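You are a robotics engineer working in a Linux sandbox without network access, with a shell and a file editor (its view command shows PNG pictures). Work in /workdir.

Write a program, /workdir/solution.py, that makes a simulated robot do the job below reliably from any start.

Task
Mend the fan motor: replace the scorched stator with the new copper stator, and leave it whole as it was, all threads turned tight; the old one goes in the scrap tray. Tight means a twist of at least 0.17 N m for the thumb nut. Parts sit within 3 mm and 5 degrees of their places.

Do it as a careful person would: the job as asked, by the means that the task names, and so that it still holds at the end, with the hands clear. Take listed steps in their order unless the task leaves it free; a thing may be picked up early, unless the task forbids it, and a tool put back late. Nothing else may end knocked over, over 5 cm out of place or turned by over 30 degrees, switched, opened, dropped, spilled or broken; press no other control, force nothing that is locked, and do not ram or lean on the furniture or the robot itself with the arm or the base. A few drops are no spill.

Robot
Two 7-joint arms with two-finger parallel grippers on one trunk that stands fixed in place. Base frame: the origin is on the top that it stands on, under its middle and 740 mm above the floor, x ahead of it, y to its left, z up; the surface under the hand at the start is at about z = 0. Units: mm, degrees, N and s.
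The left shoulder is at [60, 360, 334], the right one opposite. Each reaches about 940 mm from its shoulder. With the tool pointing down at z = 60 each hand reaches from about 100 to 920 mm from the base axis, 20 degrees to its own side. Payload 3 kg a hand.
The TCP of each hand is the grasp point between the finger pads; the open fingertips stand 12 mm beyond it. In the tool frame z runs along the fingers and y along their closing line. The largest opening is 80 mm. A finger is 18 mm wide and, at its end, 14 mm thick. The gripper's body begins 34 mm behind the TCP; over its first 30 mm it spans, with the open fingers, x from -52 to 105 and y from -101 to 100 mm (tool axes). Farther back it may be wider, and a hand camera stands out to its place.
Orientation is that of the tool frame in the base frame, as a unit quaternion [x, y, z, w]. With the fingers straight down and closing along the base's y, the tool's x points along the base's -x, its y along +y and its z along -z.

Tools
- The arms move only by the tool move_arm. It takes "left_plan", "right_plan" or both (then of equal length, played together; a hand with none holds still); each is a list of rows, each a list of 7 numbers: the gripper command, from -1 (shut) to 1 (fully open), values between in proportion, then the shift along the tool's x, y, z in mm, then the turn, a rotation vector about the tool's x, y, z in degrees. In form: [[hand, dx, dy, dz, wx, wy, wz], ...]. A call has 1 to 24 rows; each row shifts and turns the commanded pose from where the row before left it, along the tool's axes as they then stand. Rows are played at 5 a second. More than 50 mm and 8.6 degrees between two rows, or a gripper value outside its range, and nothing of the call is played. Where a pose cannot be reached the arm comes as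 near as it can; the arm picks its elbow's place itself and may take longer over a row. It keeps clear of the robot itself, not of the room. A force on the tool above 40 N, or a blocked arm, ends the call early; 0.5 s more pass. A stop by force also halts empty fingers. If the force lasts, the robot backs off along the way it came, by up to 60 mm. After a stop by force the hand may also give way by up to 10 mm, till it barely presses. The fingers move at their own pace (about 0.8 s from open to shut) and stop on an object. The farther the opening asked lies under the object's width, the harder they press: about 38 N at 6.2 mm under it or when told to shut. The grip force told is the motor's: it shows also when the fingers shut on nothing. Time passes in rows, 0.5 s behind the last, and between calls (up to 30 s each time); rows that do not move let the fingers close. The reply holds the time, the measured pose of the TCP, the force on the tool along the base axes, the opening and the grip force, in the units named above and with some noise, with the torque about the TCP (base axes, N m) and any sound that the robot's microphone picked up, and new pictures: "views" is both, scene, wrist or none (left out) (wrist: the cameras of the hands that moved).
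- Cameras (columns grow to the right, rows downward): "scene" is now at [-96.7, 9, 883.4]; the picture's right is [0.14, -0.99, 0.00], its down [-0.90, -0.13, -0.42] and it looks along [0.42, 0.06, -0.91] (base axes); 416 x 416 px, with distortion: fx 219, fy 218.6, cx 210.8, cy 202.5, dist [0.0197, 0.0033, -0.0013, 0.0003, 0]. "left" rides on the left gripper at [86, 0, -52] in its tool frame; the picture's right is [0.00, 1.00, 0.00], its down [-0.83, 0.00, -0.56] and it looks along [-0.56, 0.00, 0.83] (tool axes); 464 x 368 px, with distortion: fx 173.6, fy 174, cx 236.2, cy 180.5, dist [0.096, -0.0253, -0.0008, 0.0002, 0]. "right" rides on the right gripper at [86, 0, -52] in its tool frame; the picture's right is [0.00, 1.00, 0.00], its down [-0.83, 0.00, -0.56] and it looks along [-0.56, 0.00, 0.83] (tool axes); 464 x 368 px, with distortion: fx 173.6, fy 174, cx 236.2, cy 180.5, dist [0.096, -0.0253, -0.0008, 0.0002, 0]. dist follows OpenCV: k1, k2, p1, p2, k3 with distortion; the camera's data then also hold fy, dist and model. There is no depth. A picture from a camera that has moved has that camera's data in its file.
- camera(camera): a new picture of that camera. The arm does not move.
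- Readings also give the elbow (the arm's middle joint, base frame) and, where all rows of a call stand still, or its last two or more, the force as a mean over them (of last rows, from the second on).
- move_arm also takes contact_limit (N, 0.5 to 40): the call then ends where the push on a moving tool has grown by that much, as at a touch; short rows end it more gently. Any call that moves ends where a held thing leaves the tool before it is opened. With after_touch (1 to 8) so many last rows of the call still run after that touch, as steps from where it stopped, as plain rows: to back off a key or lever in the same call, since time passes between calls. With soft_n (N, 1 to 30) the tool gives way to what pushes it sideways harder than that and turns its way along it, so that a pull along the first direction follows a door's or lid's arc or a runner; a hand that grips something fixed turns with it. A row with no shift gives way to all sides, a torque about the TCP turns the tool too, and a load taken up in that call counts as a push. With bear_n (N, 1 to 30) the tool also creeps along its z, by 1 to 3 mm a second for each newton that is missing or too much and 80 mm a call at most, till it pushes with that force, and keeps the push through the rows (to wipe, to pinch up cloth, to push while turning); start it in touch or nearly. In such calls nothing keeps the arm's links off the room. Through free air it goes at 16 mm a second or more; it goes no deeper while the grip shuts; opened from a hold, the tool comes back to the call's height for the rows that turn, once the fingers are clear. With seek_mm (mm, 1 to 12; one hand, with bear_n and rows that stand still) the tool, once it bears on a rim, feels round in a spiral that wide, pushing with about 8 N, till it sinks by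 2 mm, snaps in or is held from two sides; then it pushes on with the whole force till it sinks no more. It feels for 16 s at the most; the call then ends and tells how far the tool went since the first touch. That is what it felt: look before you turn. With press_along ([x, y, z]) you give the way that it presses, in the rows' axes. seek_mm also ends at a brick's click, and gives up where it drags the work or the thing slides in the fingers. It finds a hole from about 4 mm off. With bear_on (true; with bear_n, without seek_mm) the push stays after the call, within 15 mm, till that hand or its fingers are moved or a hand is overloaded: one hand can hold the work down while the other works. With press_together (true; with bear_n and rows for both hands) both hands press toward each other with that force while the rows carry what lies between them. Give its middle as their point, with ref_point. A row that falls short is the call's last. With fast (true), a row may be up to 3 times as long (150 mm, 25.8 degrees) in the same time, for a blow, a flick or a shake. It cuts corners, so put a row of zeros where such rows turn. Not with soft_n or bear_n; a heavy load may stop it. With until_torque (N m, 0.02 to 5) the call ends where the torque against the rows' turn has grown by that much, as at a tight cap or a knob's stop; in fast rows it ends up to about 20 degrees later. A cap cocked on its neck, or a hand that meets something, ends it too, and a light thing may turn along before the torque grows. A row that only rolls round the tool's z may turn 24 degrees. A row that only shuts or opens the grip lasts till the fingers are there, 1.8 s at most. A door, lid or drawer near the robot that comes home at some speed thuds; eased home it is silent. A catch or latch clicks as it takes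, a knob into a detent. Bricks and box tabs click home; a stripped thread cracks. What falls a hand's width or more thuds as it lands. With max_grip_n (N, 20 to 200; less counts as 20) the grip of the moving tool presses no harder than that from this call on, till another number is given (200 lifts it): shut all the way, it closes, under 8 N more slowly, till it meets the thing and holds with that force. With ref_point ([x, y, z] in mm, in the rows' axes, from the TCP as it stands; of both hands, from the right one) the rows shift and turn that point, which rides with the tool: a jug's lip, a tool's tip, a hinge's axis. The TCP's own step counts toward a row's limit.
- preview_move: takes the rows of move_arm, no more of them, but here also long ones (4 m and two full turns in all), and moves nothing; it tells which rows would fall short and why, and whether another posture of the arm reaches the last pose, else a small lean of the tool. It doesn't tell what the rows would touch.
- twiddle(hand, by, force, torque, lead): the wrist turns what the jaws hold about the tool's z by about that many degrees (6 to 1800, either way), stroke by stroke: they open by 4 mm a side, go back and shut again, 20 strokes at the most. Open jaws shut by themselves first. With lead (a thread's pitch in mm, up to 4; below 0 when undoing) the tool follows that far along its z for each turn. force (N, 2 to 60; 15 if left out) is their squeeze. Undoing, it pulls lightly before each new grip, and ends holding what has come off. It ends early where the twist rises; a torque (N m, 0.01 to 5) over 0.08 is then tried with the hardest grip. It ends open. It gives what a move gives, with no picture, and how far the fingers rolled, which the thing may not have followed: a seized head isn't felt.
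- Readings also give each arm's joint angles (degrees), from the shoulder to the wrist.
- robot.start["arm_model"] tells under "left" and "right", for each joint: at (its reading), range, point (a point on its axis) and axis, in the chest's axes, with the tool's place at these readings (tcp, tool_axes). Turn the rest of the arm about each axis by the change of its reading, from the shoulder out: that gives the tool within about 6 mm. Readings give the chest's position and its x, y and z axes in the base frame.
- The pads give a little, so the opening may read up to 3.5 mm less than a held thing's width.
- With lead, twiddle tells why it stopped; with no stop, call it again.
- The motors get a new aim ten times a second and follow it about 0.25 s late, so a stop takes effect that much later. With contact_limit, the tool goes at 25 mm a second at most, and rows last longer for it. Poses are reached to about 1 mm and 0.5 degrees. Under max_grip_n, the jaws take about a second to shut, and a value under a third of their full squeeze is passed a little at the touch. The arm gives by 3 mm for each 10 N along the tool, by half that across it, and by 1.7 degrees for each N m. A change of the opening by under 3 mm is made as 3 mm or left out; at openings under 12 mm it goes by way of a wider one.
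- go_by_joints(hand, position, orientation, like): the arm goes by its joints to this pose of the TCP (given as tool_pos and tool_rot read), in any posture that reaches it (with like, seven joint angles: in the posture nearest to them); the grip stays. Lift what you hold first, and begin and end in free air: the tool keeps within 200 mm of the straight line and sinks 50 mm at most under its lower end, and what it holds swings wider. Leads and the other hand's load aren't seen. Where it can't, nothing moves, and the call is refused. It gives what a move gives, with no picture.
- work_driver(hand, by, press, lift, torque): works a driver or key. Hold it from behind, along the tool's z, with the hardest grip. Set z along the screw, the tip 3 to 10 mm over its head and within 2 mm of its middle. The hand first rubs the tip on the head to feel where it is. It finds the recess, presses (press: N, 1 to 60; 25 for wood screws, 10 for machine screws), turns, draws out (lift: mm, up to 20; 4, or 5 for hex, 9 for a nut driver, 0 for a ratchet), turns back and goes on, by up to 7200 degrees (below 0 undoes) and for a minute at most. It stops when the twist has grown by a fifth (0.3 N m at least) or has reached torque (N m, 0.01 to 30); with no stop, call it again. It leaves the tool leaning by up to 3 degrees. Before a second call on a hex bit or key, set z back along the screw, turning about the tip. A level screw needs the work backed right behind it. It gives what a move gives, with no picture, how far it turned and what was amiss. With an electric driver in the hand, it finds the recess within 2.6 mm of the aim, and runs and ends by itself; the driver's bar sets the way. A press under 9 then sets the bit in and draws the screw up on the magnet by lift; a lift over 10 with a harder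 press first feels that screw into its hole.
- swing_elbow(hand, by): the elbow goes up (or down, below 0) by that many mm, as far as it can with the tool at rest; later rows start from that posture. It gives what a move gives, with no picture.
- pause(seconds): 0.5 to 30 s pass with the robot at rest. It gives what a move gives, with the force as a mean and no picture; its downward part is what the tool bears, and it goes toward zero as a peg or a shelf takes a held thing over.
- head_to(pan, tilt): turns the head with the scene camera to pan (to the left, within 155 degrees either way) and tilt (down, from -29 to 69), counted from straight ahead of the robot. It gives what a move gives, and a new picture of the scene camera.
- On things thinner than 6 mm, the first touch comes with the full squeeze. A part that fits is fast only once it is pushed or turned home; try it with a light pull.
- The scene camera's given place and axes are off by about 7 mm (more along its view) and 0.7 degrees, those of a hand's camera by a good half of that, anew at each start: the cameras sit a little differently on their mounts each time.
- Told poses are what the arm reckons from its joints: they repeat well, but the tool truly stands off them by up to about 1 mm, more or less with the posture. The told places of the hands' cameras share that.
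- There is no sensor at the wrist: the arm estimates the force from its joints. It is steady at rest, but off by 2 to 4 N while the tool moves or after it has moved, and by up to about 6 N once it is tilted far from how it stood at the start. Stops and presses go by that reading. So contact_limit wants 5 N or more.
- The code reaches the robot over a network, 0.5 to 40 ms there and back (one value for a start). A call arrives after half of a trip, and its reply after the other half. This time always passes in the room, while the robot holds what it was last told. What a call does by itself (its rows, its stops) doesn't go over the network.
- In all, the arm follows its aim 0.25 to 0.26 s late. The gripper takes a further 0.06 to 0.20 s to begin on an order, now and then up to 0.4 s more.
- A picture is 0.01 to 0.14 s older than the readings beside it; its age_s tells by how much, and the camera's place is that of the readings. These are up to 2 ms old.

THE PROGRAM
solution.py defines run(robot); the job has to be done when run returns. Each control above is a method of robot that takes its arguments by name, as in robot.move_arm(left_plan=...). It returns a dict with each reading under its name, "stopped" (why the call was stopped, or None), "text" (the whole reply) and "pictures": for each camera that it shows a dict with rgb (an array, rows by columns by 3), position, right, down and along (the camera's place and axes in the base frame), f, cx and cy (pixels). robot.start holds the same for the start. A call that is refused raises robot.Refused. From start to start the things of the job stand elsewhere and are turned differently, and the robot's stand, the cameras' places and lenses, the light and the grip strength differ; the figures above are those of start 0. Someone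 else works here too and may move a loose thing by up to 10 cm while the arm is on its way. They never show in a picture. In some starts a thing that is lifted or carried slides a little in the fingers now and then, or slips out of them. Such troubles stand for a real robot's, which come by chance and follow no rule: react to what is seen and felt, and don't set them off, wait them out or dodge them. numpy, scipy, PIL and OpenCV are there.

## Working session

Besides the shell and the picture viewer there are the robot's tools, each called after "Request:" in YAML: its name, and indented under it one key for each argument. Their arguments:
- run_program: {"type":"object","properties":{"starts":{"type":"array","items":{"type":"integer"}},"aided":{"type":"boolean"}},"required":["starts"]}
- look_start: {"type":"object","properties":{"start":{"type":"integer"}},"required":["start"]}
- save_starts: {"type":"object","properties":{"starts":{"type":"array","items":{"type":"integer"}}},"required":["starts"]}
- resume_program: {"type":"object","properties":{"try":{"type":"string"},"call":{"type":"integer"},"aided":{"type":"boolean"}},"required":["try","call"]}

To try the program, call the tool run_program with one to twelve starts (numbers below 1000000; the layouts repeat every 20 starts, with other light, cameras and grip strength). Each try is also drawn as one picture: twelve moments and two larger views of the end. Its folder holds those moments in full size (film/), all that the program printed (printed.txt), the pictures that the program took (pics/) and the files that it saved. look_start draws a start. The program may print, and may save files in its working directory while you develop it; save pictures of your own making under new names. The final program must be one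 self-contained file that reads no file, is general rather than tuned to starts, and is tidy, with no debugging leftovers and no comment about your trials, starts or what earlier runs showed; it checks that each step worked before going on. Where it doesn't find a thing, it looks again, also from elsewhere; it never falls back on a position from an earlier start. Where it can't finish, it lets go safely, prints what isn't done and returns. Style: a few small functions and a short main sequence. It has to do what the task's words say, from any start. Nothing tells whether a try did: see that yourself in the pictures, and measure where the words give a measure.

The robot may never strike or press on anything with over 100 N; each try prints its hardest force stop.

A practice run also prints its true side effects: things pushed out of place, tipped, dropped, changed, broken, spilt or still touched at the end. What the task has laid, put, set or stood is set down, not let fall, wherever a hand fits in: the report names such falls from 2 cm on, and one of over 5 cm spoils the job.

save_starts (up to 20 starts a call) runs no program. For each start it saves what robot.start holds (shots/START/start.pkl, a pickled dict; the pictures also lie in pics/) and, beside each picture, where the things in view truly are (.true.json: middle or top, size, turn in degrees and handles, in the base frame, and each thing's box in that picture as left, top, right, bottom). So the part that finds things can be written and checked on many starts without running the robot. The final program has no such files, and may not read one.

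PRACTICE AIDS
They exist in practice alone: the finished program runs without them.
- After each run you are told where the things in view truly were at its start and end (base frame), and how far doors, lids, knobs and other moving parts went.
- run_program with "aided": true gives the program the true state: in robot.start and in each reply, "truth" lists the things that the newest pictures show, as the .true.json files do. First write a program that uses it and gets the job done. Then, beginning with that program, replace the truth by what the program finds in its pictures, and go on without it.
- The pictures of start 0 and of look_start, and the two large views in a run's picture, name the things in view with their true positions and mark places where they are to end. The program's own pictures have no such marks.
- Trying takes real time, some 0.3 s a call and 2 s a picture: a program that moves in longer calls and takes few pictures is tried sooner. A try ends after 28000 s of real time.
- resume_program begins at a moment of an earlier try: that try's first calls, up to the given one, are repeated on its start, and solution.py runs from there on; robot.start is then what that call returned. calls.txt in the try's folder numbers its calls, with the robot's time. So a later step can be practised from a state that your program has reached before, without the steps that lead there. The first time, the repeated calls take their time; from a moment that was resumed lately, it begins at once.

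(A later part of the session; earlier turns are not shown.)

```bash
cd /workdir && cat src/a_shapes.py src/b_vision.py
```

```text
"""Mend the fan motor: take it apart, swap its stator and put it together again.

Lengths are in mm and angles in degrees. A pose is a 4 x 4 matrix; a stance is a hand's x, y, z, yaw,
pitch and roll. A hand's own frame has z up, away from the fingertips, and its camera on the -x side.
"""
from collections import namedtuple
from contextlib import suppress
from functools import cached_property, lru_cache
from itertools import chain, cycle, islice, product, takewhile

import cv2
import numpy as np
from numpy.linalg import inv, norm
from scipy.linalg import null_space
from scipy.ndimage import maximum_filter1d
from scipy.spatial.transform import Rotation


class Setback(Exception):
    """A step did not work; it may be tried again."""


class OutOfReach(Setback):
    """An arm cannot get to where it is to go."""


# ------------------------------------------------------------------ geometry

def frame(x=0.0, y=0.0, z=0.0, yaw=0.0, pitch=0.0, roll=0.0):
    return rigid((x, y, z), Rotation.from_euler("ZYX", (yaw, pitch, roll), degrees=True).as_matrix())


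def rigid(position, axes):
    pose = np.tile(np.eye(4), (*np.shape(axes)[:-2], 1, 1))
    pose[..., :3, 3], pose[..., :3, :3] = position, axes
    return pose


def nudge(step):
    """The pose that shifts by step[:3] and turns by the rotation vector step[3:]."""
    return rigid(step[..., :3], Rotation.from_rotvec(step[..., 3:], degrees=True).as_matrix())


def as_step(pose):
    return np.r_[pose[:3, 3], Rotation.from_matrix(pose[:3, :3]).as_rotvec(degrees=True)]


def as_stance(pose, near_yaw=0.0):
    yaw, pitch, roll = Rotation.from_matrix(pose[:3, :3]).as_euler("ZYX", degrees=True)
    return np.r_[pose[:3, 3], near_yaw + wrap(yaw - near_yaw), pitch, roll]


def apply(pose, points):
    """The points as a pose places them; for a stack of poses, a stack of such points."""
    return points @ pose[..., :3, :3].swapaxes(-1, -2) + (pose[:, None, :3, 3] if pose.ndim > 2 else pose[:3, 3])


def tilt_of(pose):
    return np.degrees(np.arccos(np.clip(pose[..., 2, 2], -1, 1)))


def spun(pose, yaw):
    """The pose turned about the vertical through its origin."""
    return rigid(pose[:3, 3], frame(yaw=yaw)[:3, :3] @ pose[:3, :3])


def raised(stance, height):
    return stance + (0, 0, height, 0, 0, 0)


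def wrap(angle, period=360.0):
    return (angle + period / 2) % period - period / 2


# A shape is a tuple of upright prisms with rounded corners. A "hole" is cut out of those before it,
# and a "blunt" prism takes up room but shows no sharp edges.
Prism = namedtuple("Prism", "length width corner z0 z1 x y sort", defaults=(0.0, 0.0, "sharp"))


def disc(diameter, z0, z1, x=0.0, y=0.0, sort="sharp"):
    return Prism(diameter, diameter, diameter / 2, z0, z1, x, y, sort)


def outline(prism, spacing):
    """Points round a prism and their outward normals, seen from above."""
    a, b, r = prism.length / 2 - prism.corner, prism.width / 2 - prism.corner, prism.corner
    n = max(int(1.6 * r / spacing), 3 if a + b == 0 else int(r > 1))
    points, normals = [], []
    for k, (sx, sy) in enumerate(((1, 1), (-1, 1), (-1, -1), (1, -1))):
        turn = (k + (np.arange(n) + 0.5) / max(n, 1)) * np.pi / 2
        arc = np.c_[np.cos(turn), np.sin(turn)]
        start, side = np.array([sx * a, sy * b]), np.array([-(sx + sy) * a, (sx - sy) * b])
        out = np.array([sx - sy, sx + sy]) / 2
        m = int(norm(side) / spacing)
        points += [start + r * arc, start + r * out + np.outer((np.arange(m) + 0.5) / max(m, 1), side)]
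        normals += [arc, np.tile(out, (m, 1))]
    return np.vstack(points) + (prism.x, prism.y), np.vstack(normals)


def outside(prism, points):
    """How far points lie outside a prism (below 0: inside)."""
    dx = np.maximum(np.abs(points[..., 0] - prism.x) - (prism.length / 2 - prism.corner), 0)
    dy = np.maximum(np.abs(points[..., 1] - prism.y) - (prism.width / 2 - prism.corner), 0)
    dz = np.abs(points[..., 2] - (prism.z0 + prism.z1) / 2) - (prism.z1 - prism.z0) / 2
    return np.maximum(np.sqrt(dx * dx + dy * dy) - prism.corner, dz)


def gaps(shape, points):
    return np.min([outside(prism, points) for prism in shape], axis=0)


def filled(shape, points):
    solid = np.zeros(points.shape[:-1], bool)
    for prism in shape:
        gap = outside(prism, points)
        solid = solid & (gap > 0.2) if prism.sort == "hole" else solid | (gap < -0.2)
    return solid


@lru_cache(maxsize=None)
def skin(shape, spacing=3.5):
    """Points all over the outside of a shape."""
    points, rise = [], min(10, 3 * spacing)
    for prism in shape:
        rim = outline(prism, spacing)[0]
        x, y = np.meshgrid(*(np.arange(low, high, spacing) for low, high in zip(rim.min(0), rim.max(0))))
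        face = np.c_[x.ravel(), y.ravel(), np.full(x.size, (prism.z0 + prism.z1) / 2)]
        face = face[outside(prism, face) < 0, :2]
        layers = [(rim, z) for z in np.linspace(prism.z0, prism.z1, 2 + int((prism.z1 - prism.z0) / rise))]
        points += [np.c_[xy, np.full(len(xy), z)] for xy, z in layers + [(face, prism.z0), (face, prism.z1)]]
    points = np.vstack(points)
    return points[filled(shape, points[:, None] + list(product((-0.6, 0.6), repeat=3))).any(1)]


def middle_of(shape):
    return np.array([0, 0, max(prism.z1 for prism in shape) / 2])


def edges(shape, eye, spacing):
    """Points and directions of a shape's rims, and of its sides as they stand out for an eye."""
    points, ways = [], []
    for prism in (prism for prism in shape if prism.sort != "blunt"):
        rim, normal = outline(prism, spacing)
        for z in (prism.z0, prism.z1):
            points.append(np.c_[rim, np.full(len(rim), z)])
            ways.append(np.c_[-normal[:, 1], normal[:, 0], np.zeros(len(rim))])
        rim, ahead = outline(prism, 0.5)[0], np.array([prism.x, prism.y]) - eye[:2]
        bearing = np.arctan2((rim - eye[:2]) @ (-ahead[1], ahead[0]), (rim - eye[:2]) @ ahead)
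        z = np.arange(prism.z0 + spacing / 2, prism.z1 - 1, spacing)
        if prism.sort == "sharp" and np.ptp(bearing) < 2.5:
            for k in (bearing.argmin(), bearing.argmax()):
                points.append(np.c_[np.tile(rim[k], (len(z), 1)), z])
                ways.append(np.tile((0.0, 0.0, 1.0), (len(z), 1)))
    return np.vstack(points), np.vstack(ways)


# ------------------------------------------------------------------ the things of the job

# Each shape stands on z = 0 and looks the same when turned by its period (0: it is round). A grip is a pose
# of the hand on it and the width that the jaws then read; pinches are further grips for when it has fallen.
# Rolled about its x it can rest at each of its tilts, and settles there if let go within its sway of them.
Kind = namedtuple("Kind", "shape colour period grip pinches tilts sway", defaults=(None, (), (0,), 0))
Grip = namedtuple("Grip", "pose width")
STUDS = (-48.0, 48.0)
NUT_SEAT, NUT_FREE = 94.2, 100.8  # the height of a thumb nut when it is tight, and when it leaves the thread
BASE = Kind((Prism(124, 92, 2, 0, 15.3), *(Prism(23, 18, 0.5, 15.3, 21, x) for x in (-44.5, 44.5)),
             Prism(66.8, 66.8, 1, 15.3, 40), Prism(57.6, 57.6, 0.5, 35, 40, sort="hole"),
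             disc(47.5, 15.3, 35, sort="hole"), disc(20, 15.3, 24), disc(9, 15.3, 24, sort="hole"),
             *(disc(10.3, 21, 88, x) for x in STUDS), *(disc(6, 88, 104, x) for x in STUDS)),
            "blue", 180, Grip(frame(z=108), 26))
STATOR = Kind((disc(47, 0, 39.5, sort="blunt"), Prism(56, 56, 5.6, 9.2, 31.7)), "copper", 90,
              Grip(frame(-10, 0, 27), 56), tuple(Grip(frame(z=z), 56) for z in (20, 27)), (0, 90), 15)
SCORCHED = STATOR._replace(colour="black")
ROTOR = Kind((disc(7.5, 0, 19), disc(30.4, 19, 39.7), disc(13.5, 39.7, 59), disc(44, 50, 51.5), disc(7.5, 59, 106)),
             "grey", 0, Grip(frame(z=86), 8),
             (Grip(frame(z=29), 30), *(Grip(frame(z=z), 8) for z in (6, 74, 86, 96))), (0, 78))
COLLAR = Kind((disc(17.5, 0, 10.5), disc(8.8, 0, 10.5, sort="hole")), "brass", 0,
              Grip(frame(z=13.5), 17.5), (Grip(frame(z=5), 17.5), Grip(frame(z=8), 17.5)), (0, 90), 24)
BRACKET = Kind((*(Prism(8, 19, 0.5, 0, 30, x) for x in (-29, 29)), Prism(120, 40, 8.3, 30, 36), disc(26, 36, 48.5),
                disc(10, 30, 48.5, sort="hole"), *(disc(7.6, 30, 36, x, sort="hole") for x in STUDS)), "grey", 180,
               Grip(frame(z=35.5), 40),
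               (Grip(frame(z=46, yaw=90), 26), *(Grip(frame(x, 0, 12, yaw=90), 8) for x in (-29, 29))), (0, 90, 180), 6)
NUT = Kind((disc(16, 0, 5.2), disc(23.6, 5.2, 14.2), disc(6.5, 0, 14.2, sort="hole")), "brass", 0,
           Grip(frame(z=16), 23), (Grip(frame(z=8), 23), Grip(frame(z=11), 23)), (0, 54, 90, 180), 21)
BLOCK = Kind((Prism(70.2, 70.2, 3.5, 0, 20), disc(9.4, 2, 20, sort="hole")), "tan", 90, Grip(frame(z=18), 70))
TRAY = Kind((Prism(115, 115, 3, 0, 22), Prism(109, 109, 1, 4, 22, sort="hole")), "red", 90, Grip(frame(0, 56, 20), 3))
LEAFLET = Kind((Prism(420, 304, 1, -1, 0),), "cream", 360, tilts=(60.5,))


class Thing:
    """A thing that rests on the table, or on a host (another thing or a hand) with which it moves."""

    def __init__(self, name, kind, host=None, local=np.eye(4)):
        self.name, self.kind, self.host, self.riders, self.lost = name, kind, None, [], False
        self.rest_on(host, local)

    def rest_on(self, host, local):
        if self.host:
            self.host.riders.remove(self)
        if host:
            host.riders.append(self)
        self.host, self.local = host, local

    def lose(self):
        """Notes that this thing, and what rode on it, has to be looked for."""
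        for member in self.members():
            member.rest_on(None, member.pose)
            member.lost = True

    @property
    def pose(self):
        return self.host.pose @ self.local if self.host else self.local

    @property
    def root(self):
        return self.host.root if isinstance(self.host, Thing) else self

    @property
    def radius(self):
        return norm(skin(self.kind.shape)[:, :2], axis=1).max()

    @property
    def middle(self):
        return apply(self.pose, middle_of(self.kind.shape))

    def members(self):
        return [self] + [member for rider in self.riders for member in rider.members()]

    def skin(self, spacing=3.5):
        return np.vstack([apply(member.pose, skin(member.kind.shape, spacing)) for member in self.members()])

    def grounded(self, pose):
        """The pose, raised or lowered till the thing rests on the table."""
        return frame(z=-apply(pose, skin(self.kind.shape))[:, 2].min()) @ pose

    def seen_edges(self, eye, spacing):
        """The edges of this thing and its riders that an eye sees, all in this thing's frame."""
        places = {member: inv(self.pose) @ member.pose for member in self.root.members()}
        found = [(places[member], *edges(member.kind.shape, apply(inv(places[member]), eye), spacing))
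                 for member in self.members()]
        points = np.vstack([apply(place, points) for place, points, _ in found])
        ways = np.vstack([ways @ place[:3, :3].T for place, _, ways in found])
        for steps in (np.r_[1.0, 2.0, 4.0], np.r_[3.0, 5:12, 12:100:2.5]):
            sight = (eye - points) / norm(eye - points, axis=1, keepdims=True)
            rays = points[:, None] + sight[:, None] * steps[:, None]
            hidden = [filled(member.kind.shape, apply(inv(place), rays)).any(1) for member, place in places.items()]
            points, ways = points[~np.any(hidden, axis=0)], ways[~np.any(hidden, axis=0)]
        return points, ways


# ------------------------------------------------------------------ seeing

Sighting = namedtuple("Sighting", "view points pixels normals weights")
STANDING = (20, 20, 0.7, 0.01, 0.01, 20)  # how far a thing on the table may be off: shifts, then turns
LOOSE = (20, 20, 6, 1, 1, 20)
SEATED = (0.5, 0.5, 0.5, 0.5, 0.5, 0.5)
MOUNT = (3, 3, 6, 0.5, 0.5, 0.5)
FIXED = (1e-4,) * 6
CELL = 4.0
TABLE = np.moveaxis(np.mgrid[-80:720:CELL, -700:700:CELL, :1], 0, -1)[:, :, 0]
# The least and the most hue, saturation and brightness, with the table taken as a grey of brightness 1.
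COLOURS = {"blue": ((190, 0.17, 0.3), (225, 1, 2)), "brass": ((36, 0.33, 0.3), (60, 1, 4)),
           "copper": ((5, 0.17, 0.3), (27, 1, 4)), "tan": ((27, 0.28, 0.7), (44, 0.65, 4)),
           "red": ((-15, 0.4, 0.5), (5, 1, 4)), "grey": ((-60, 0, 0), (300, 0.25, 9)),
           "cream": ((25, 0.06, 0.85), (75, 0.25, 9)), "black": ((-60, 0, 0), (300, 1, 0.5))}


def cells(points):
    index = np.round((points[..., :2] - TABLE[0, 0, :2]) / CELL).astype(int)
    return tuple(np.moveaxis(np.clip(index, 0, np.subtract(TABLE.shape[:2], 1)), -1, 0))


def relief(points):
    """How high points reach over each of the table's cells."""
    heights = np.zeros(TABLE.shape[:2], np.float32)
    np.maximum.at(heights, cells(points), points[:, 2])
    return heights


def distances(taken):
    """How far each of the table's cells lies from those that are taken."""
    return CELL * cv2.distanceTransform(np.uint8(~taken), cv2.DIST_L2, 5)


def sample(image, pixels, how=cv2.INTER_LINEAR):
    flat = pixels.reshape(-1, 2).astype(np.float32)
    values = cv2.remap(image, np.resize(flat, (len(flat) // 1024 + 1, 1024, 2)), None, how)
    return values.reshape(-1, *image.shape[2:])[:len(flat)].reshape(*pixels.shape[:-1], *image.shape[2:])


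class View:
    """A picture with its camera; mount is how the camera truly sits, seen from where it is said to be."""

    def __init__(self, picture, mount=np.eye(4)):
        self.rgb = cv2.GaussianBlur(picture["rgb"].astype(np.float32), (0, 0), 0.6)
        self.told = rigid(picture["position"], np.c_[picture["right"], picture["down"], picture["along"]])
        self.mount = mount
        self.focal = np.array([picture["f"], picture.get("fy", picture["f"])])
        self.middle = np.array([picture["cx"], picture["cy"]])
        self.dist = picture.get("dist", np.zeros(5))
        self.free = np.pad(np.ones(np.subtract(self.rgb.shape[:2], 8), np.uint8), 4)
        self.depth = np.full(self.free.shape, 1e5, np.float32)
        r, g, b = np.moveaxis(self.rgb, 2, 0)
        tones = np.dstack([(r + g + b) / 3, r - b, (r + b) / 2 - g])
        level = cv2.GaussianBlur(tones[..., 0], (0, 0), 4)[..., None] + 25
        self.du, self.dv = (cv2.Scharr(tones, -1, k, 1 - k) / 32 / level for k in (1, 0))
        uu, vv, uv = (self.du ** 2).sum(2), (self.dv ** 2).sum(2), (self.du * self.dv).sum(2)
        faint = max(0.015 ** 2, 4 * np.median(uu + vv))
        self.grain = np.dstack([uu - vv, 2 * uv]) / (uu + vv + faint)[..., None]

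    @property
    def eye(self):
        return (self.told @ self.mount)[:3, 3]

    def project(self, points, mount_step=np.zeros(6)):
        seen = apply(inv(self.told @ self.mount @ nudge(mount_step)), points)
        x, y = np.moveaxis(seen[..., :2] / np.maximum(seen[..., 2:], 1.0), -1, 0)
        k1, k2, p1, p2, k3 = self.dist
        rr = np.minimum(x * x + y * y, 3.0)
< truncated lines 320-342 >
...sight(self, points):
        return norm(points - self.eye, axis=-1) < self.depth[self.spots(points)] + 6

    def account_for(self, things, sought):
        """Notes what the known things hide, and masks their edges; all of those that might pass for what is sought."""
        points = np.vstack([thing.skin(1.2) for thing in things])
        np.minimum.at(self.depth, self.spots(points), norm(points - self.eye, axis=1))
        self.depth = cv2.erode(self.depth, np.ones((3, 3))) * self.free
        for thing in things:
            if sought.kind.colour != "brass":
                self.free[self.spots(apply(thing.pose, self.expect(thing, thing.pose, 1.0)[0]))] = 0
            for member in thing.members():
                if member.kind is LEAFLET or member.kind.colour == sought.kind.colour:
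                    self.hide(member.kind.shape, member.pose @ frame(y=25 * (member.kind is LEAFLET)), 1)
        self.free = cv2.erode(self.free, np.ones((3, 3)))

    @cached_property
    def colours(self):
        """Hue, saturation and brightness of each pixel, with the table taken as a grey of brightness 1."""
        table = self.spots(TABLE[norm(TABLE - (260, 0, 0), axis=-1) < 330])
        bare = self.rgb[table][self.free[table] > 0]
        grey = np.median(bare, axis=0) if len(bare) else np.float32(100)
        colours = cv2.cvtColor(self.rgb / grey, cv2.COLOR_RGB2HSV)
        colours[..., 0] = wrap(colours[..., 0] - 120) + 120
        return colours

    def coloured(self, name):
        return cv2.inRange(self.colours, *np.float64(COLOURS[name])) // 255

    def from_above(self, mask, height):
        """Which of the table's cells show a mask of the picture, at a height over the table."""
        return sample(np.uint8(mask & self.free), self.project(TABLE + (0, 0, height)), cv2.INTER_NEAREST)

    def pixel_size(self, pose):
        return norm(self.eye - pose[:3, 3]) / self.focal[0]

    def expect(self, thing, pose, spacing):
        """A thing's edge points (in its own frame), their pixels, and the edges' normals in the picture."""
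        points, ways = thing.seen_edges(apply(inv(pose), self.eye), max(2.0, spacing * self.pixel_size(pose)))
        points, ways = (lines[self.in_sight(apply(pose, points))] for lines in (points, ways))
        pixels = self.project(apply(pose, points))
        along = self.project(apply(pose, points + 0.1 * ways)) - pixels
        return points, pixels, along[:, ::-1] * (1, -1) / np.maximum(norm(along, axis=1, keepdims=True), 1e-9)

    def agreement(self, pixels, normals):
        """From 0 to 1: how well the picture has edges that run as expected."""
        doubled = np.c_[normals[:, 0] ** 2 - normals[:, 1] ** 2, 2 * normals[:, 0] * normals[:, 1]]
        free = sample(self.free, pixels, cv2.INTER_NEAREST)
        total = ((sample(self.grain, pixels) * doubled).sum(-1) * free).sum(-1)
        return total / np.maximum(free.sum(-1), max(0.4 * len(normals), 1))

    def fit(self, thing, pose):
        return self.agreement(*self.expect(thing, pose, 2.0)[1:])

    def sighting(self, thing, pose, reach):
        """For each edge point, the best edge in the picture within reach pixels."""
        points, pixels, normals = self.expect(thing, pose, 2.0)
        steps = np.arange(-reach - 0.5, reach + 0.6, 0.5)
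        line = pixels[:, None] + steps[:, None] * normals[:, None]
        slopes = [sample(slope, line, cv2.INTER_CUBIC) for slope in (self.du, self.dv)]
        strength = norm(slopes[0] * normals[:, None, :1] + slopes[1] * normals[:, None, 1:], axis=-1)
        peak = (strength[:, 1:-1] >= strength[:, :-2]) & (strength[:, 1:-1] > strength[:, 2:])
        best = 1 + (peak * np.sqrt(strength[:, 1:-1]) * np.exp(-0.5 * (steps[1:-1] / reach) ** 2)).argmax(1)
        before, top, after = (strength[np.arange(len(best)), best + k] for k in (-1, 0, 1))
        shift = steps[best] + np.clip(0.25 * (after - before) / np.maximum(2 * top - before - after, 1e-9), -1, 1)
        weights = peak.any(1) * top ** 2 / (top ** 2 + 0.04 ** 2) * sample(self.free, pixels, cv2.INTER_NEAREST)
        return Sighting(self, points, pixels + shift[:, None] * normals, normals, weights * 40 / max(weights.sum(), 40))


def solve(sightings, pose, pivot, slack, mount_slack=FIXED, tolerance=0.4):
    """The pose, moved about a pivot, and the step of the camera's mount that explain the sightings best."""
    def moved(steps):
        return pivot @ nudge(steps[:6]) @ inv(pivot) @ pose

    def misses(steps):
        return np.concatenate([((s.view.project(apply(moved(steps), s.points), steps[6:]) - s.pixels)
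                                * s.normals).sum(1) for s in sightings])

    steps, prior = np.zeros(12), (0.4 / np.r_[slack, mount_slack]) ** 2
    miss = misses(steps)
    slope = np.array([misses(0.01 * unit) - miss for unit in np.eye(12)]).T / 0.01
    for width in tolerance * np.array([30, 10, 3, 1.5, 1, 1, 1]):
        weights = np.concatenate([s.weights for s in sightings]) / (1 + (miss / width) ** 2)
        weighed = slope.T * weights
        steps = steps - np.linalg.solve(weighed @ slope + np.diag(prior), weighed @ miss + prior * steps)
        miss = misses(steps)
    return moved(steps), steps[6:]


def refine(views, thing, start, slack=STANDING, pivot=None):
    """The pose near start at which a thing's edges fit the pictures, and how well they fit."""
    pivot, pose = frame(*start[:3, 3]) if pivot is None else pivot, start
    if not thing.kind.period and abs(start[2, 2]) > 0.95:
        slack = (*slack[:5], 0.01)
    for reach in (3.0, 2.0, 1.2):
        pose = solve([view.sighting(thing, pose, reach) for view in views], start, pivot, slack, FIXED, 0.3 * reach)[0]
    return pose, np.mean([view.fit(thing, pose) for view in views])


def best_of(view, thing, poses, shifts):
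    """Of all the poses, each moved by each of the shifts, the one that fits a picture best."""
    best = (-1.0, None)
    for pose in poses:
        points, _, normals = view.expect(thing, pose, 4.0)
        scores = view.agreement(view.project(apply(pose, points) + shifts[:, None]), normals)
        if scores.max() > best[0]:
            best = scores.max(), frame(*shifts[scores.argmax()]) @ pose
    return best[1]


def search(view, thing, guess, reach, spread):
    """The pose on the table that fits best within reach of the guess and a spread of yaw to either side."""
    step = 1.5 * view.pixel_size(guess)
    yaw_step, across = np.degrees(1.5 * step / thing.radius), int(reach / step)
    count = int(spread / yaw_step + 0.5)
    return best_of(view, thing, [spun(guess, yaw) for yaw in yaw_step * np.arange(-count, count + 1)],
                   step * np.mgrid[-across:across + 1, -across:across + 1, :1].reshape(3, -1).T)


def kernel(radius):
    return cv2.getStructuringElement(cv2.MORPH_ELLIPSE, (2 * int(radius / CELL + 0.5) + 1,) * 2)


def patches(view, thing, top):
    """The middles of the patches that have a thing's colour and about its size."""
    mask = view.from_above(view.coloured(thing.kind.colour), 20.0 if thing.kind is BASE else top / 2)
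    mask = cv2.morphologyEx(mask, cv2.MORPH_CLOSE, kernel(min(0.4 * thing.radius, 25)))
    _, _, stats, middles = cv2.connectedComponentsWithStats(mask)
    share = stats[:, cv2.CC_STAT_AREA] * CELL ** 2 / thing.radius ** 2
    return [TABLE[0, 0] + (CELL * row, CELL * column, 0)
            for (column, row), size in zip(middles[1:], share[1:]) if 0.12 < size < 9]


def detect(view, thing, near):
    """The likeliest pose in which a picture shows a thing standing on the table by itself, if there is one."""
    rest = thing.grounded(frame(yaw=-90, roll=thing.kind.tilts[0]))
    reach, spread = 8 + min(0.6 * thing.radius, 70), 40 if thing.kind is LEAFLET else thing.kind.period / 2
    vivid, best = view.from_above(view.colours[..., 1] > 0.3, 10), (0.22, None)
    middles = patches(view, thing, apply(rest, skin(thing.kind.shape))[:, 2].max())
    for middle in sorted(middles, key=lambda middle: norm(middle[:2] - near))[:6]:
        pose, fit = refine([view], thing, search(view, thing, frame(*middle) @ rest, reach, spread))
        around = np.abs(norm(TABLE[..., :2] - pose[:2, 3], axis=-1) - thing.radius - 25) < 12
        merit = fit - vivid[around].sum() / max(around.sum(), 1) - max(norm(pose[:2, 3] - near) - 150, 0) / 1200
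        best = max(best, (merit, pose), key=lambda entry: entry[0])
    return best[1]


# ------------------------------------------------------------------ seeing a part that lies anyhow

CHANCE = np.random.default_rng(0)
SIDES = np.array([frame(yaw=137.5 * k, pitch=np.degrees(np.arcsin(z)))[:3, 0]
                  for k, z in enumerate(np.linspace(-0.993, 0.993, 150))])  # directions spread evenly all round
FLAT, ANYHOW = np.array([1, 1, 0.05, 0, 0, 1]), np.ones(6)  # the shifts and turns that a pose is free to make


@lru_cache(maxsize=None)
def aspects(shape):
    """A shape as seen from each of the sides: 64 points on its edges, their ways, and 64 points round its contour."""
    found, middle, thing = [], middle_of(shape), Thing("", Kind(shape, None, 0))
    for side in SIDES:
        lines, plane = np.hstack(thing.seen_edges(middle + 200 * side, 2.0)), null_space([side])
        hull = cv2.convexHull(np.float32((skin(shape, 2.0) - middle) @ plane))[:, 0]
        arc = np.cumsum(norm(hull - np.roll(hull, 1, axis=0), axis=1))
        contour = np.array([np.interp(np.arange(64) / 64, arc / arc[-1], axis, period=1) for axis in hull.T])
        found.append(np.c_[lines[np.linspace(0, len(lines) - 1, 64).astype(int)], middle + (plane @ contour).T])
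    return np.split(CHANCE.permutation(found, axis=1), 3, axis=-1)


def traces(view, kind, blur):
    """Layers of a picture: its unexplained edges near a part's colour and that colour, blurred; and its depth."""
    mask, reach = view.coloured(kind.colour), 29 if kind is STATOR else 5
    weights = 0.3 + 0.7 * cv2.dilate(mask, np.ones((reach, reach)))
    layers = np.float32(np.dstack([view.grain * weights[..., None], mask]) * view.free[..., None])
    return np.dstack([cv2.GaussianBlur(layers, (0, 0), blur), view.depth])


def likeness(views, fields, kind, poses, count):
    """For each of many poses, how well so many of a part's edges agree with the traces in the pictures."""
    (points, ways, contours), middle, total, seen = aspects(kind.shape), middle_of(kind.shape), 0, 0
    for view, field in zip(views, fields):
        side = ((np.einsum("nij,ni->nj", poses[:, :3, :3], view.eye - poses[:, :3, 3]) - middle) @ SIDES.T).argmax(1)
        placed = apply(poses, points[side, :count])
        pixels = view.project(placed)
        du, dv = np.moveaxis(view.project(apply(poses, points[side, :count] + ways[side, :count])) - pixels, -1, 0)
        cos, sin, _, depth = np.moveaxis(sample(field, pixels, cv2.INTER_NEAREST), -1, 0)
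        agreement = (cos * (dv * dv - du * du) - sin * 2 * du * dv) / (du * du + dv * dv + 1e-9)
        if kind.colour == "brass":  # its shine makes false edges, so what counts most is that its colour fills it
            rim, centre = (view.project(apply(poses, local)) for local in (contours[side, :count], middle[None]))
            inner, outer = (sample(field, centre + scale * (rim - centre))[..., 2] for scale in (0.9, 1.2))
            agreement = (agreement + 3 * (inner - outer)) / 4
        in_sight = norm(placed - view.eye, axis=-1) < depth + 6
        total, seen = total + (in_sight * agreement).sum(1), seen + in_sight.sum(1)
    return total / np.maximum(seen, 0.7 * count * len(views))


def tumbles(kind, heights, near, spread, anyhow, count=8000):
    """Poses in which a part may have come down on the heights: at one of its tilts, or anyhow."""
    lowest = np.cos(np.radians(min(180, kind.tilts[-1] + 25)))
    tilts = np.degrees(np.arccos(CHANCE.uniform(lowest, 1, count))) if anyhow else CHANCE.choice(kind.tilts, count)
    angles = np.c_[CHANCE.uniform(0, 360, count), tilts, anyhow * CHANCE.uniform(0, 360, count)]
    poses = rigid(np.c_[CHANCE.normal(near, spread, (count, 2)), np.zeros(count)],
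                  Rotation.from_euler("ZXZ", angles, degrees=True).as_matrix()) @ frame(*-middle_of(kind.shape))
    points = apply(poses, CHANCE.choice(skin(kind.shape), 120))
    poses[:, 2, 3] += (heights[cells(points)] - points[..., 2]).max(1)
    return poses


def snags(seat, count=8000):
    """Poses in which a part may be caught, askew, above its seat."""
    steps = CHANCE.normal(0, (5, 5, 20, 14, 14, 14), (count, 6))
    return seat @ nudge(np.c_[steps[:, :2], np.abs(steps[:, 2]), steps[:, 3:]])


def climb(views, kind, batches, freedom):
    """Takes the likeliest poses of each batch and improves them by small chance steps; returns the best."""
    fields = [traces(view, kind, 2.5) for view in views]
    poses = np.vstack([batch[np.argsort(-likeness(views, fields, kind, batch, 20))[:100]] for batch in batches])
    lever = np.r_[1, 1, 1, [85 / norm(skin(kind.shape) - middle_of(kind.shape), axis=1).max()] * 3]
    for blur, stride in zip(np.geomspace(2.8, 0.6, 10), np.geomspace(4, 0.5, 10)):
        brood = 8 if len(poses) > 500 else 24
        steps = CHANCE.normal(0, stride, (len(poses) * brood, 6)) * CHANCE.random((len(poses) * brood, 1))
        steps[::brood] = 0
        poses = np.repeat(poses, brood, axis=0)
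        pivots = rigid(apply(poses, middle_of(kind.shape)[None])[:, 0], np.tile(np.eye(3), (len(poses), 1, 1)))
        poses = pivots @ nudge(steps * freedom * lever) @ inv(pivots) @ poses
        fields = [traces(view, kind, blur) for view in views]
        scores = likeness(views, fields, kind, poses, 32 if brood == 8 else 64).reshape(-1, brood)
        best = np.argsort(-scores.max(1))[:int(0.6 * len(scores)) + 1]
        poses = poses[best * brood + scores.argmax(1)[best]]
    return poses[0]


def locate(views, part, heights, near, spread, seats):
    """A fallen part's likeliest host and pose, and how well that fits. Table and seats are believed more readily."""
    kind, seated = part.kind, [host.pose @ seat for host, seat in seats]
    flat = climb(views, kind, (tumbles(kind, 0 * heights, near, spread, False) for _ in range(20)), FLAT)
    anyhow = climb(views, kind, chain((tumbles(kind, heights, near, 0.7 * spread, True) for _ in range(30)),
                                      (snags(pose) for pose in islice(cycle(seated), 8))), ANYHOW)
    poses = [refine(views, part, anyhow, (3, 3, 3, 6, 6, 6))[0], refine(views, part, part.grounded(flat))[0],
             *(refine(views, part, pose, SEATED)[0] for pose in seated)]
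    fits = likeness(views, [traces(view, kind, 0.6) for view in views], kind, np.array(poses), 64)
    apart = [norm(apply(pose, middle_of(kind.shape)) - apply(anyhow, middle_of(kind.shape))) for pose in seated]
    best = np.argmax(fits + [0, 0.04, *(0.3 if distance < 4 else 0.08 for distance in apart)])
    return (*(seats[best - 2] if best > 1 else (None, poses[best])), fits[best])
```

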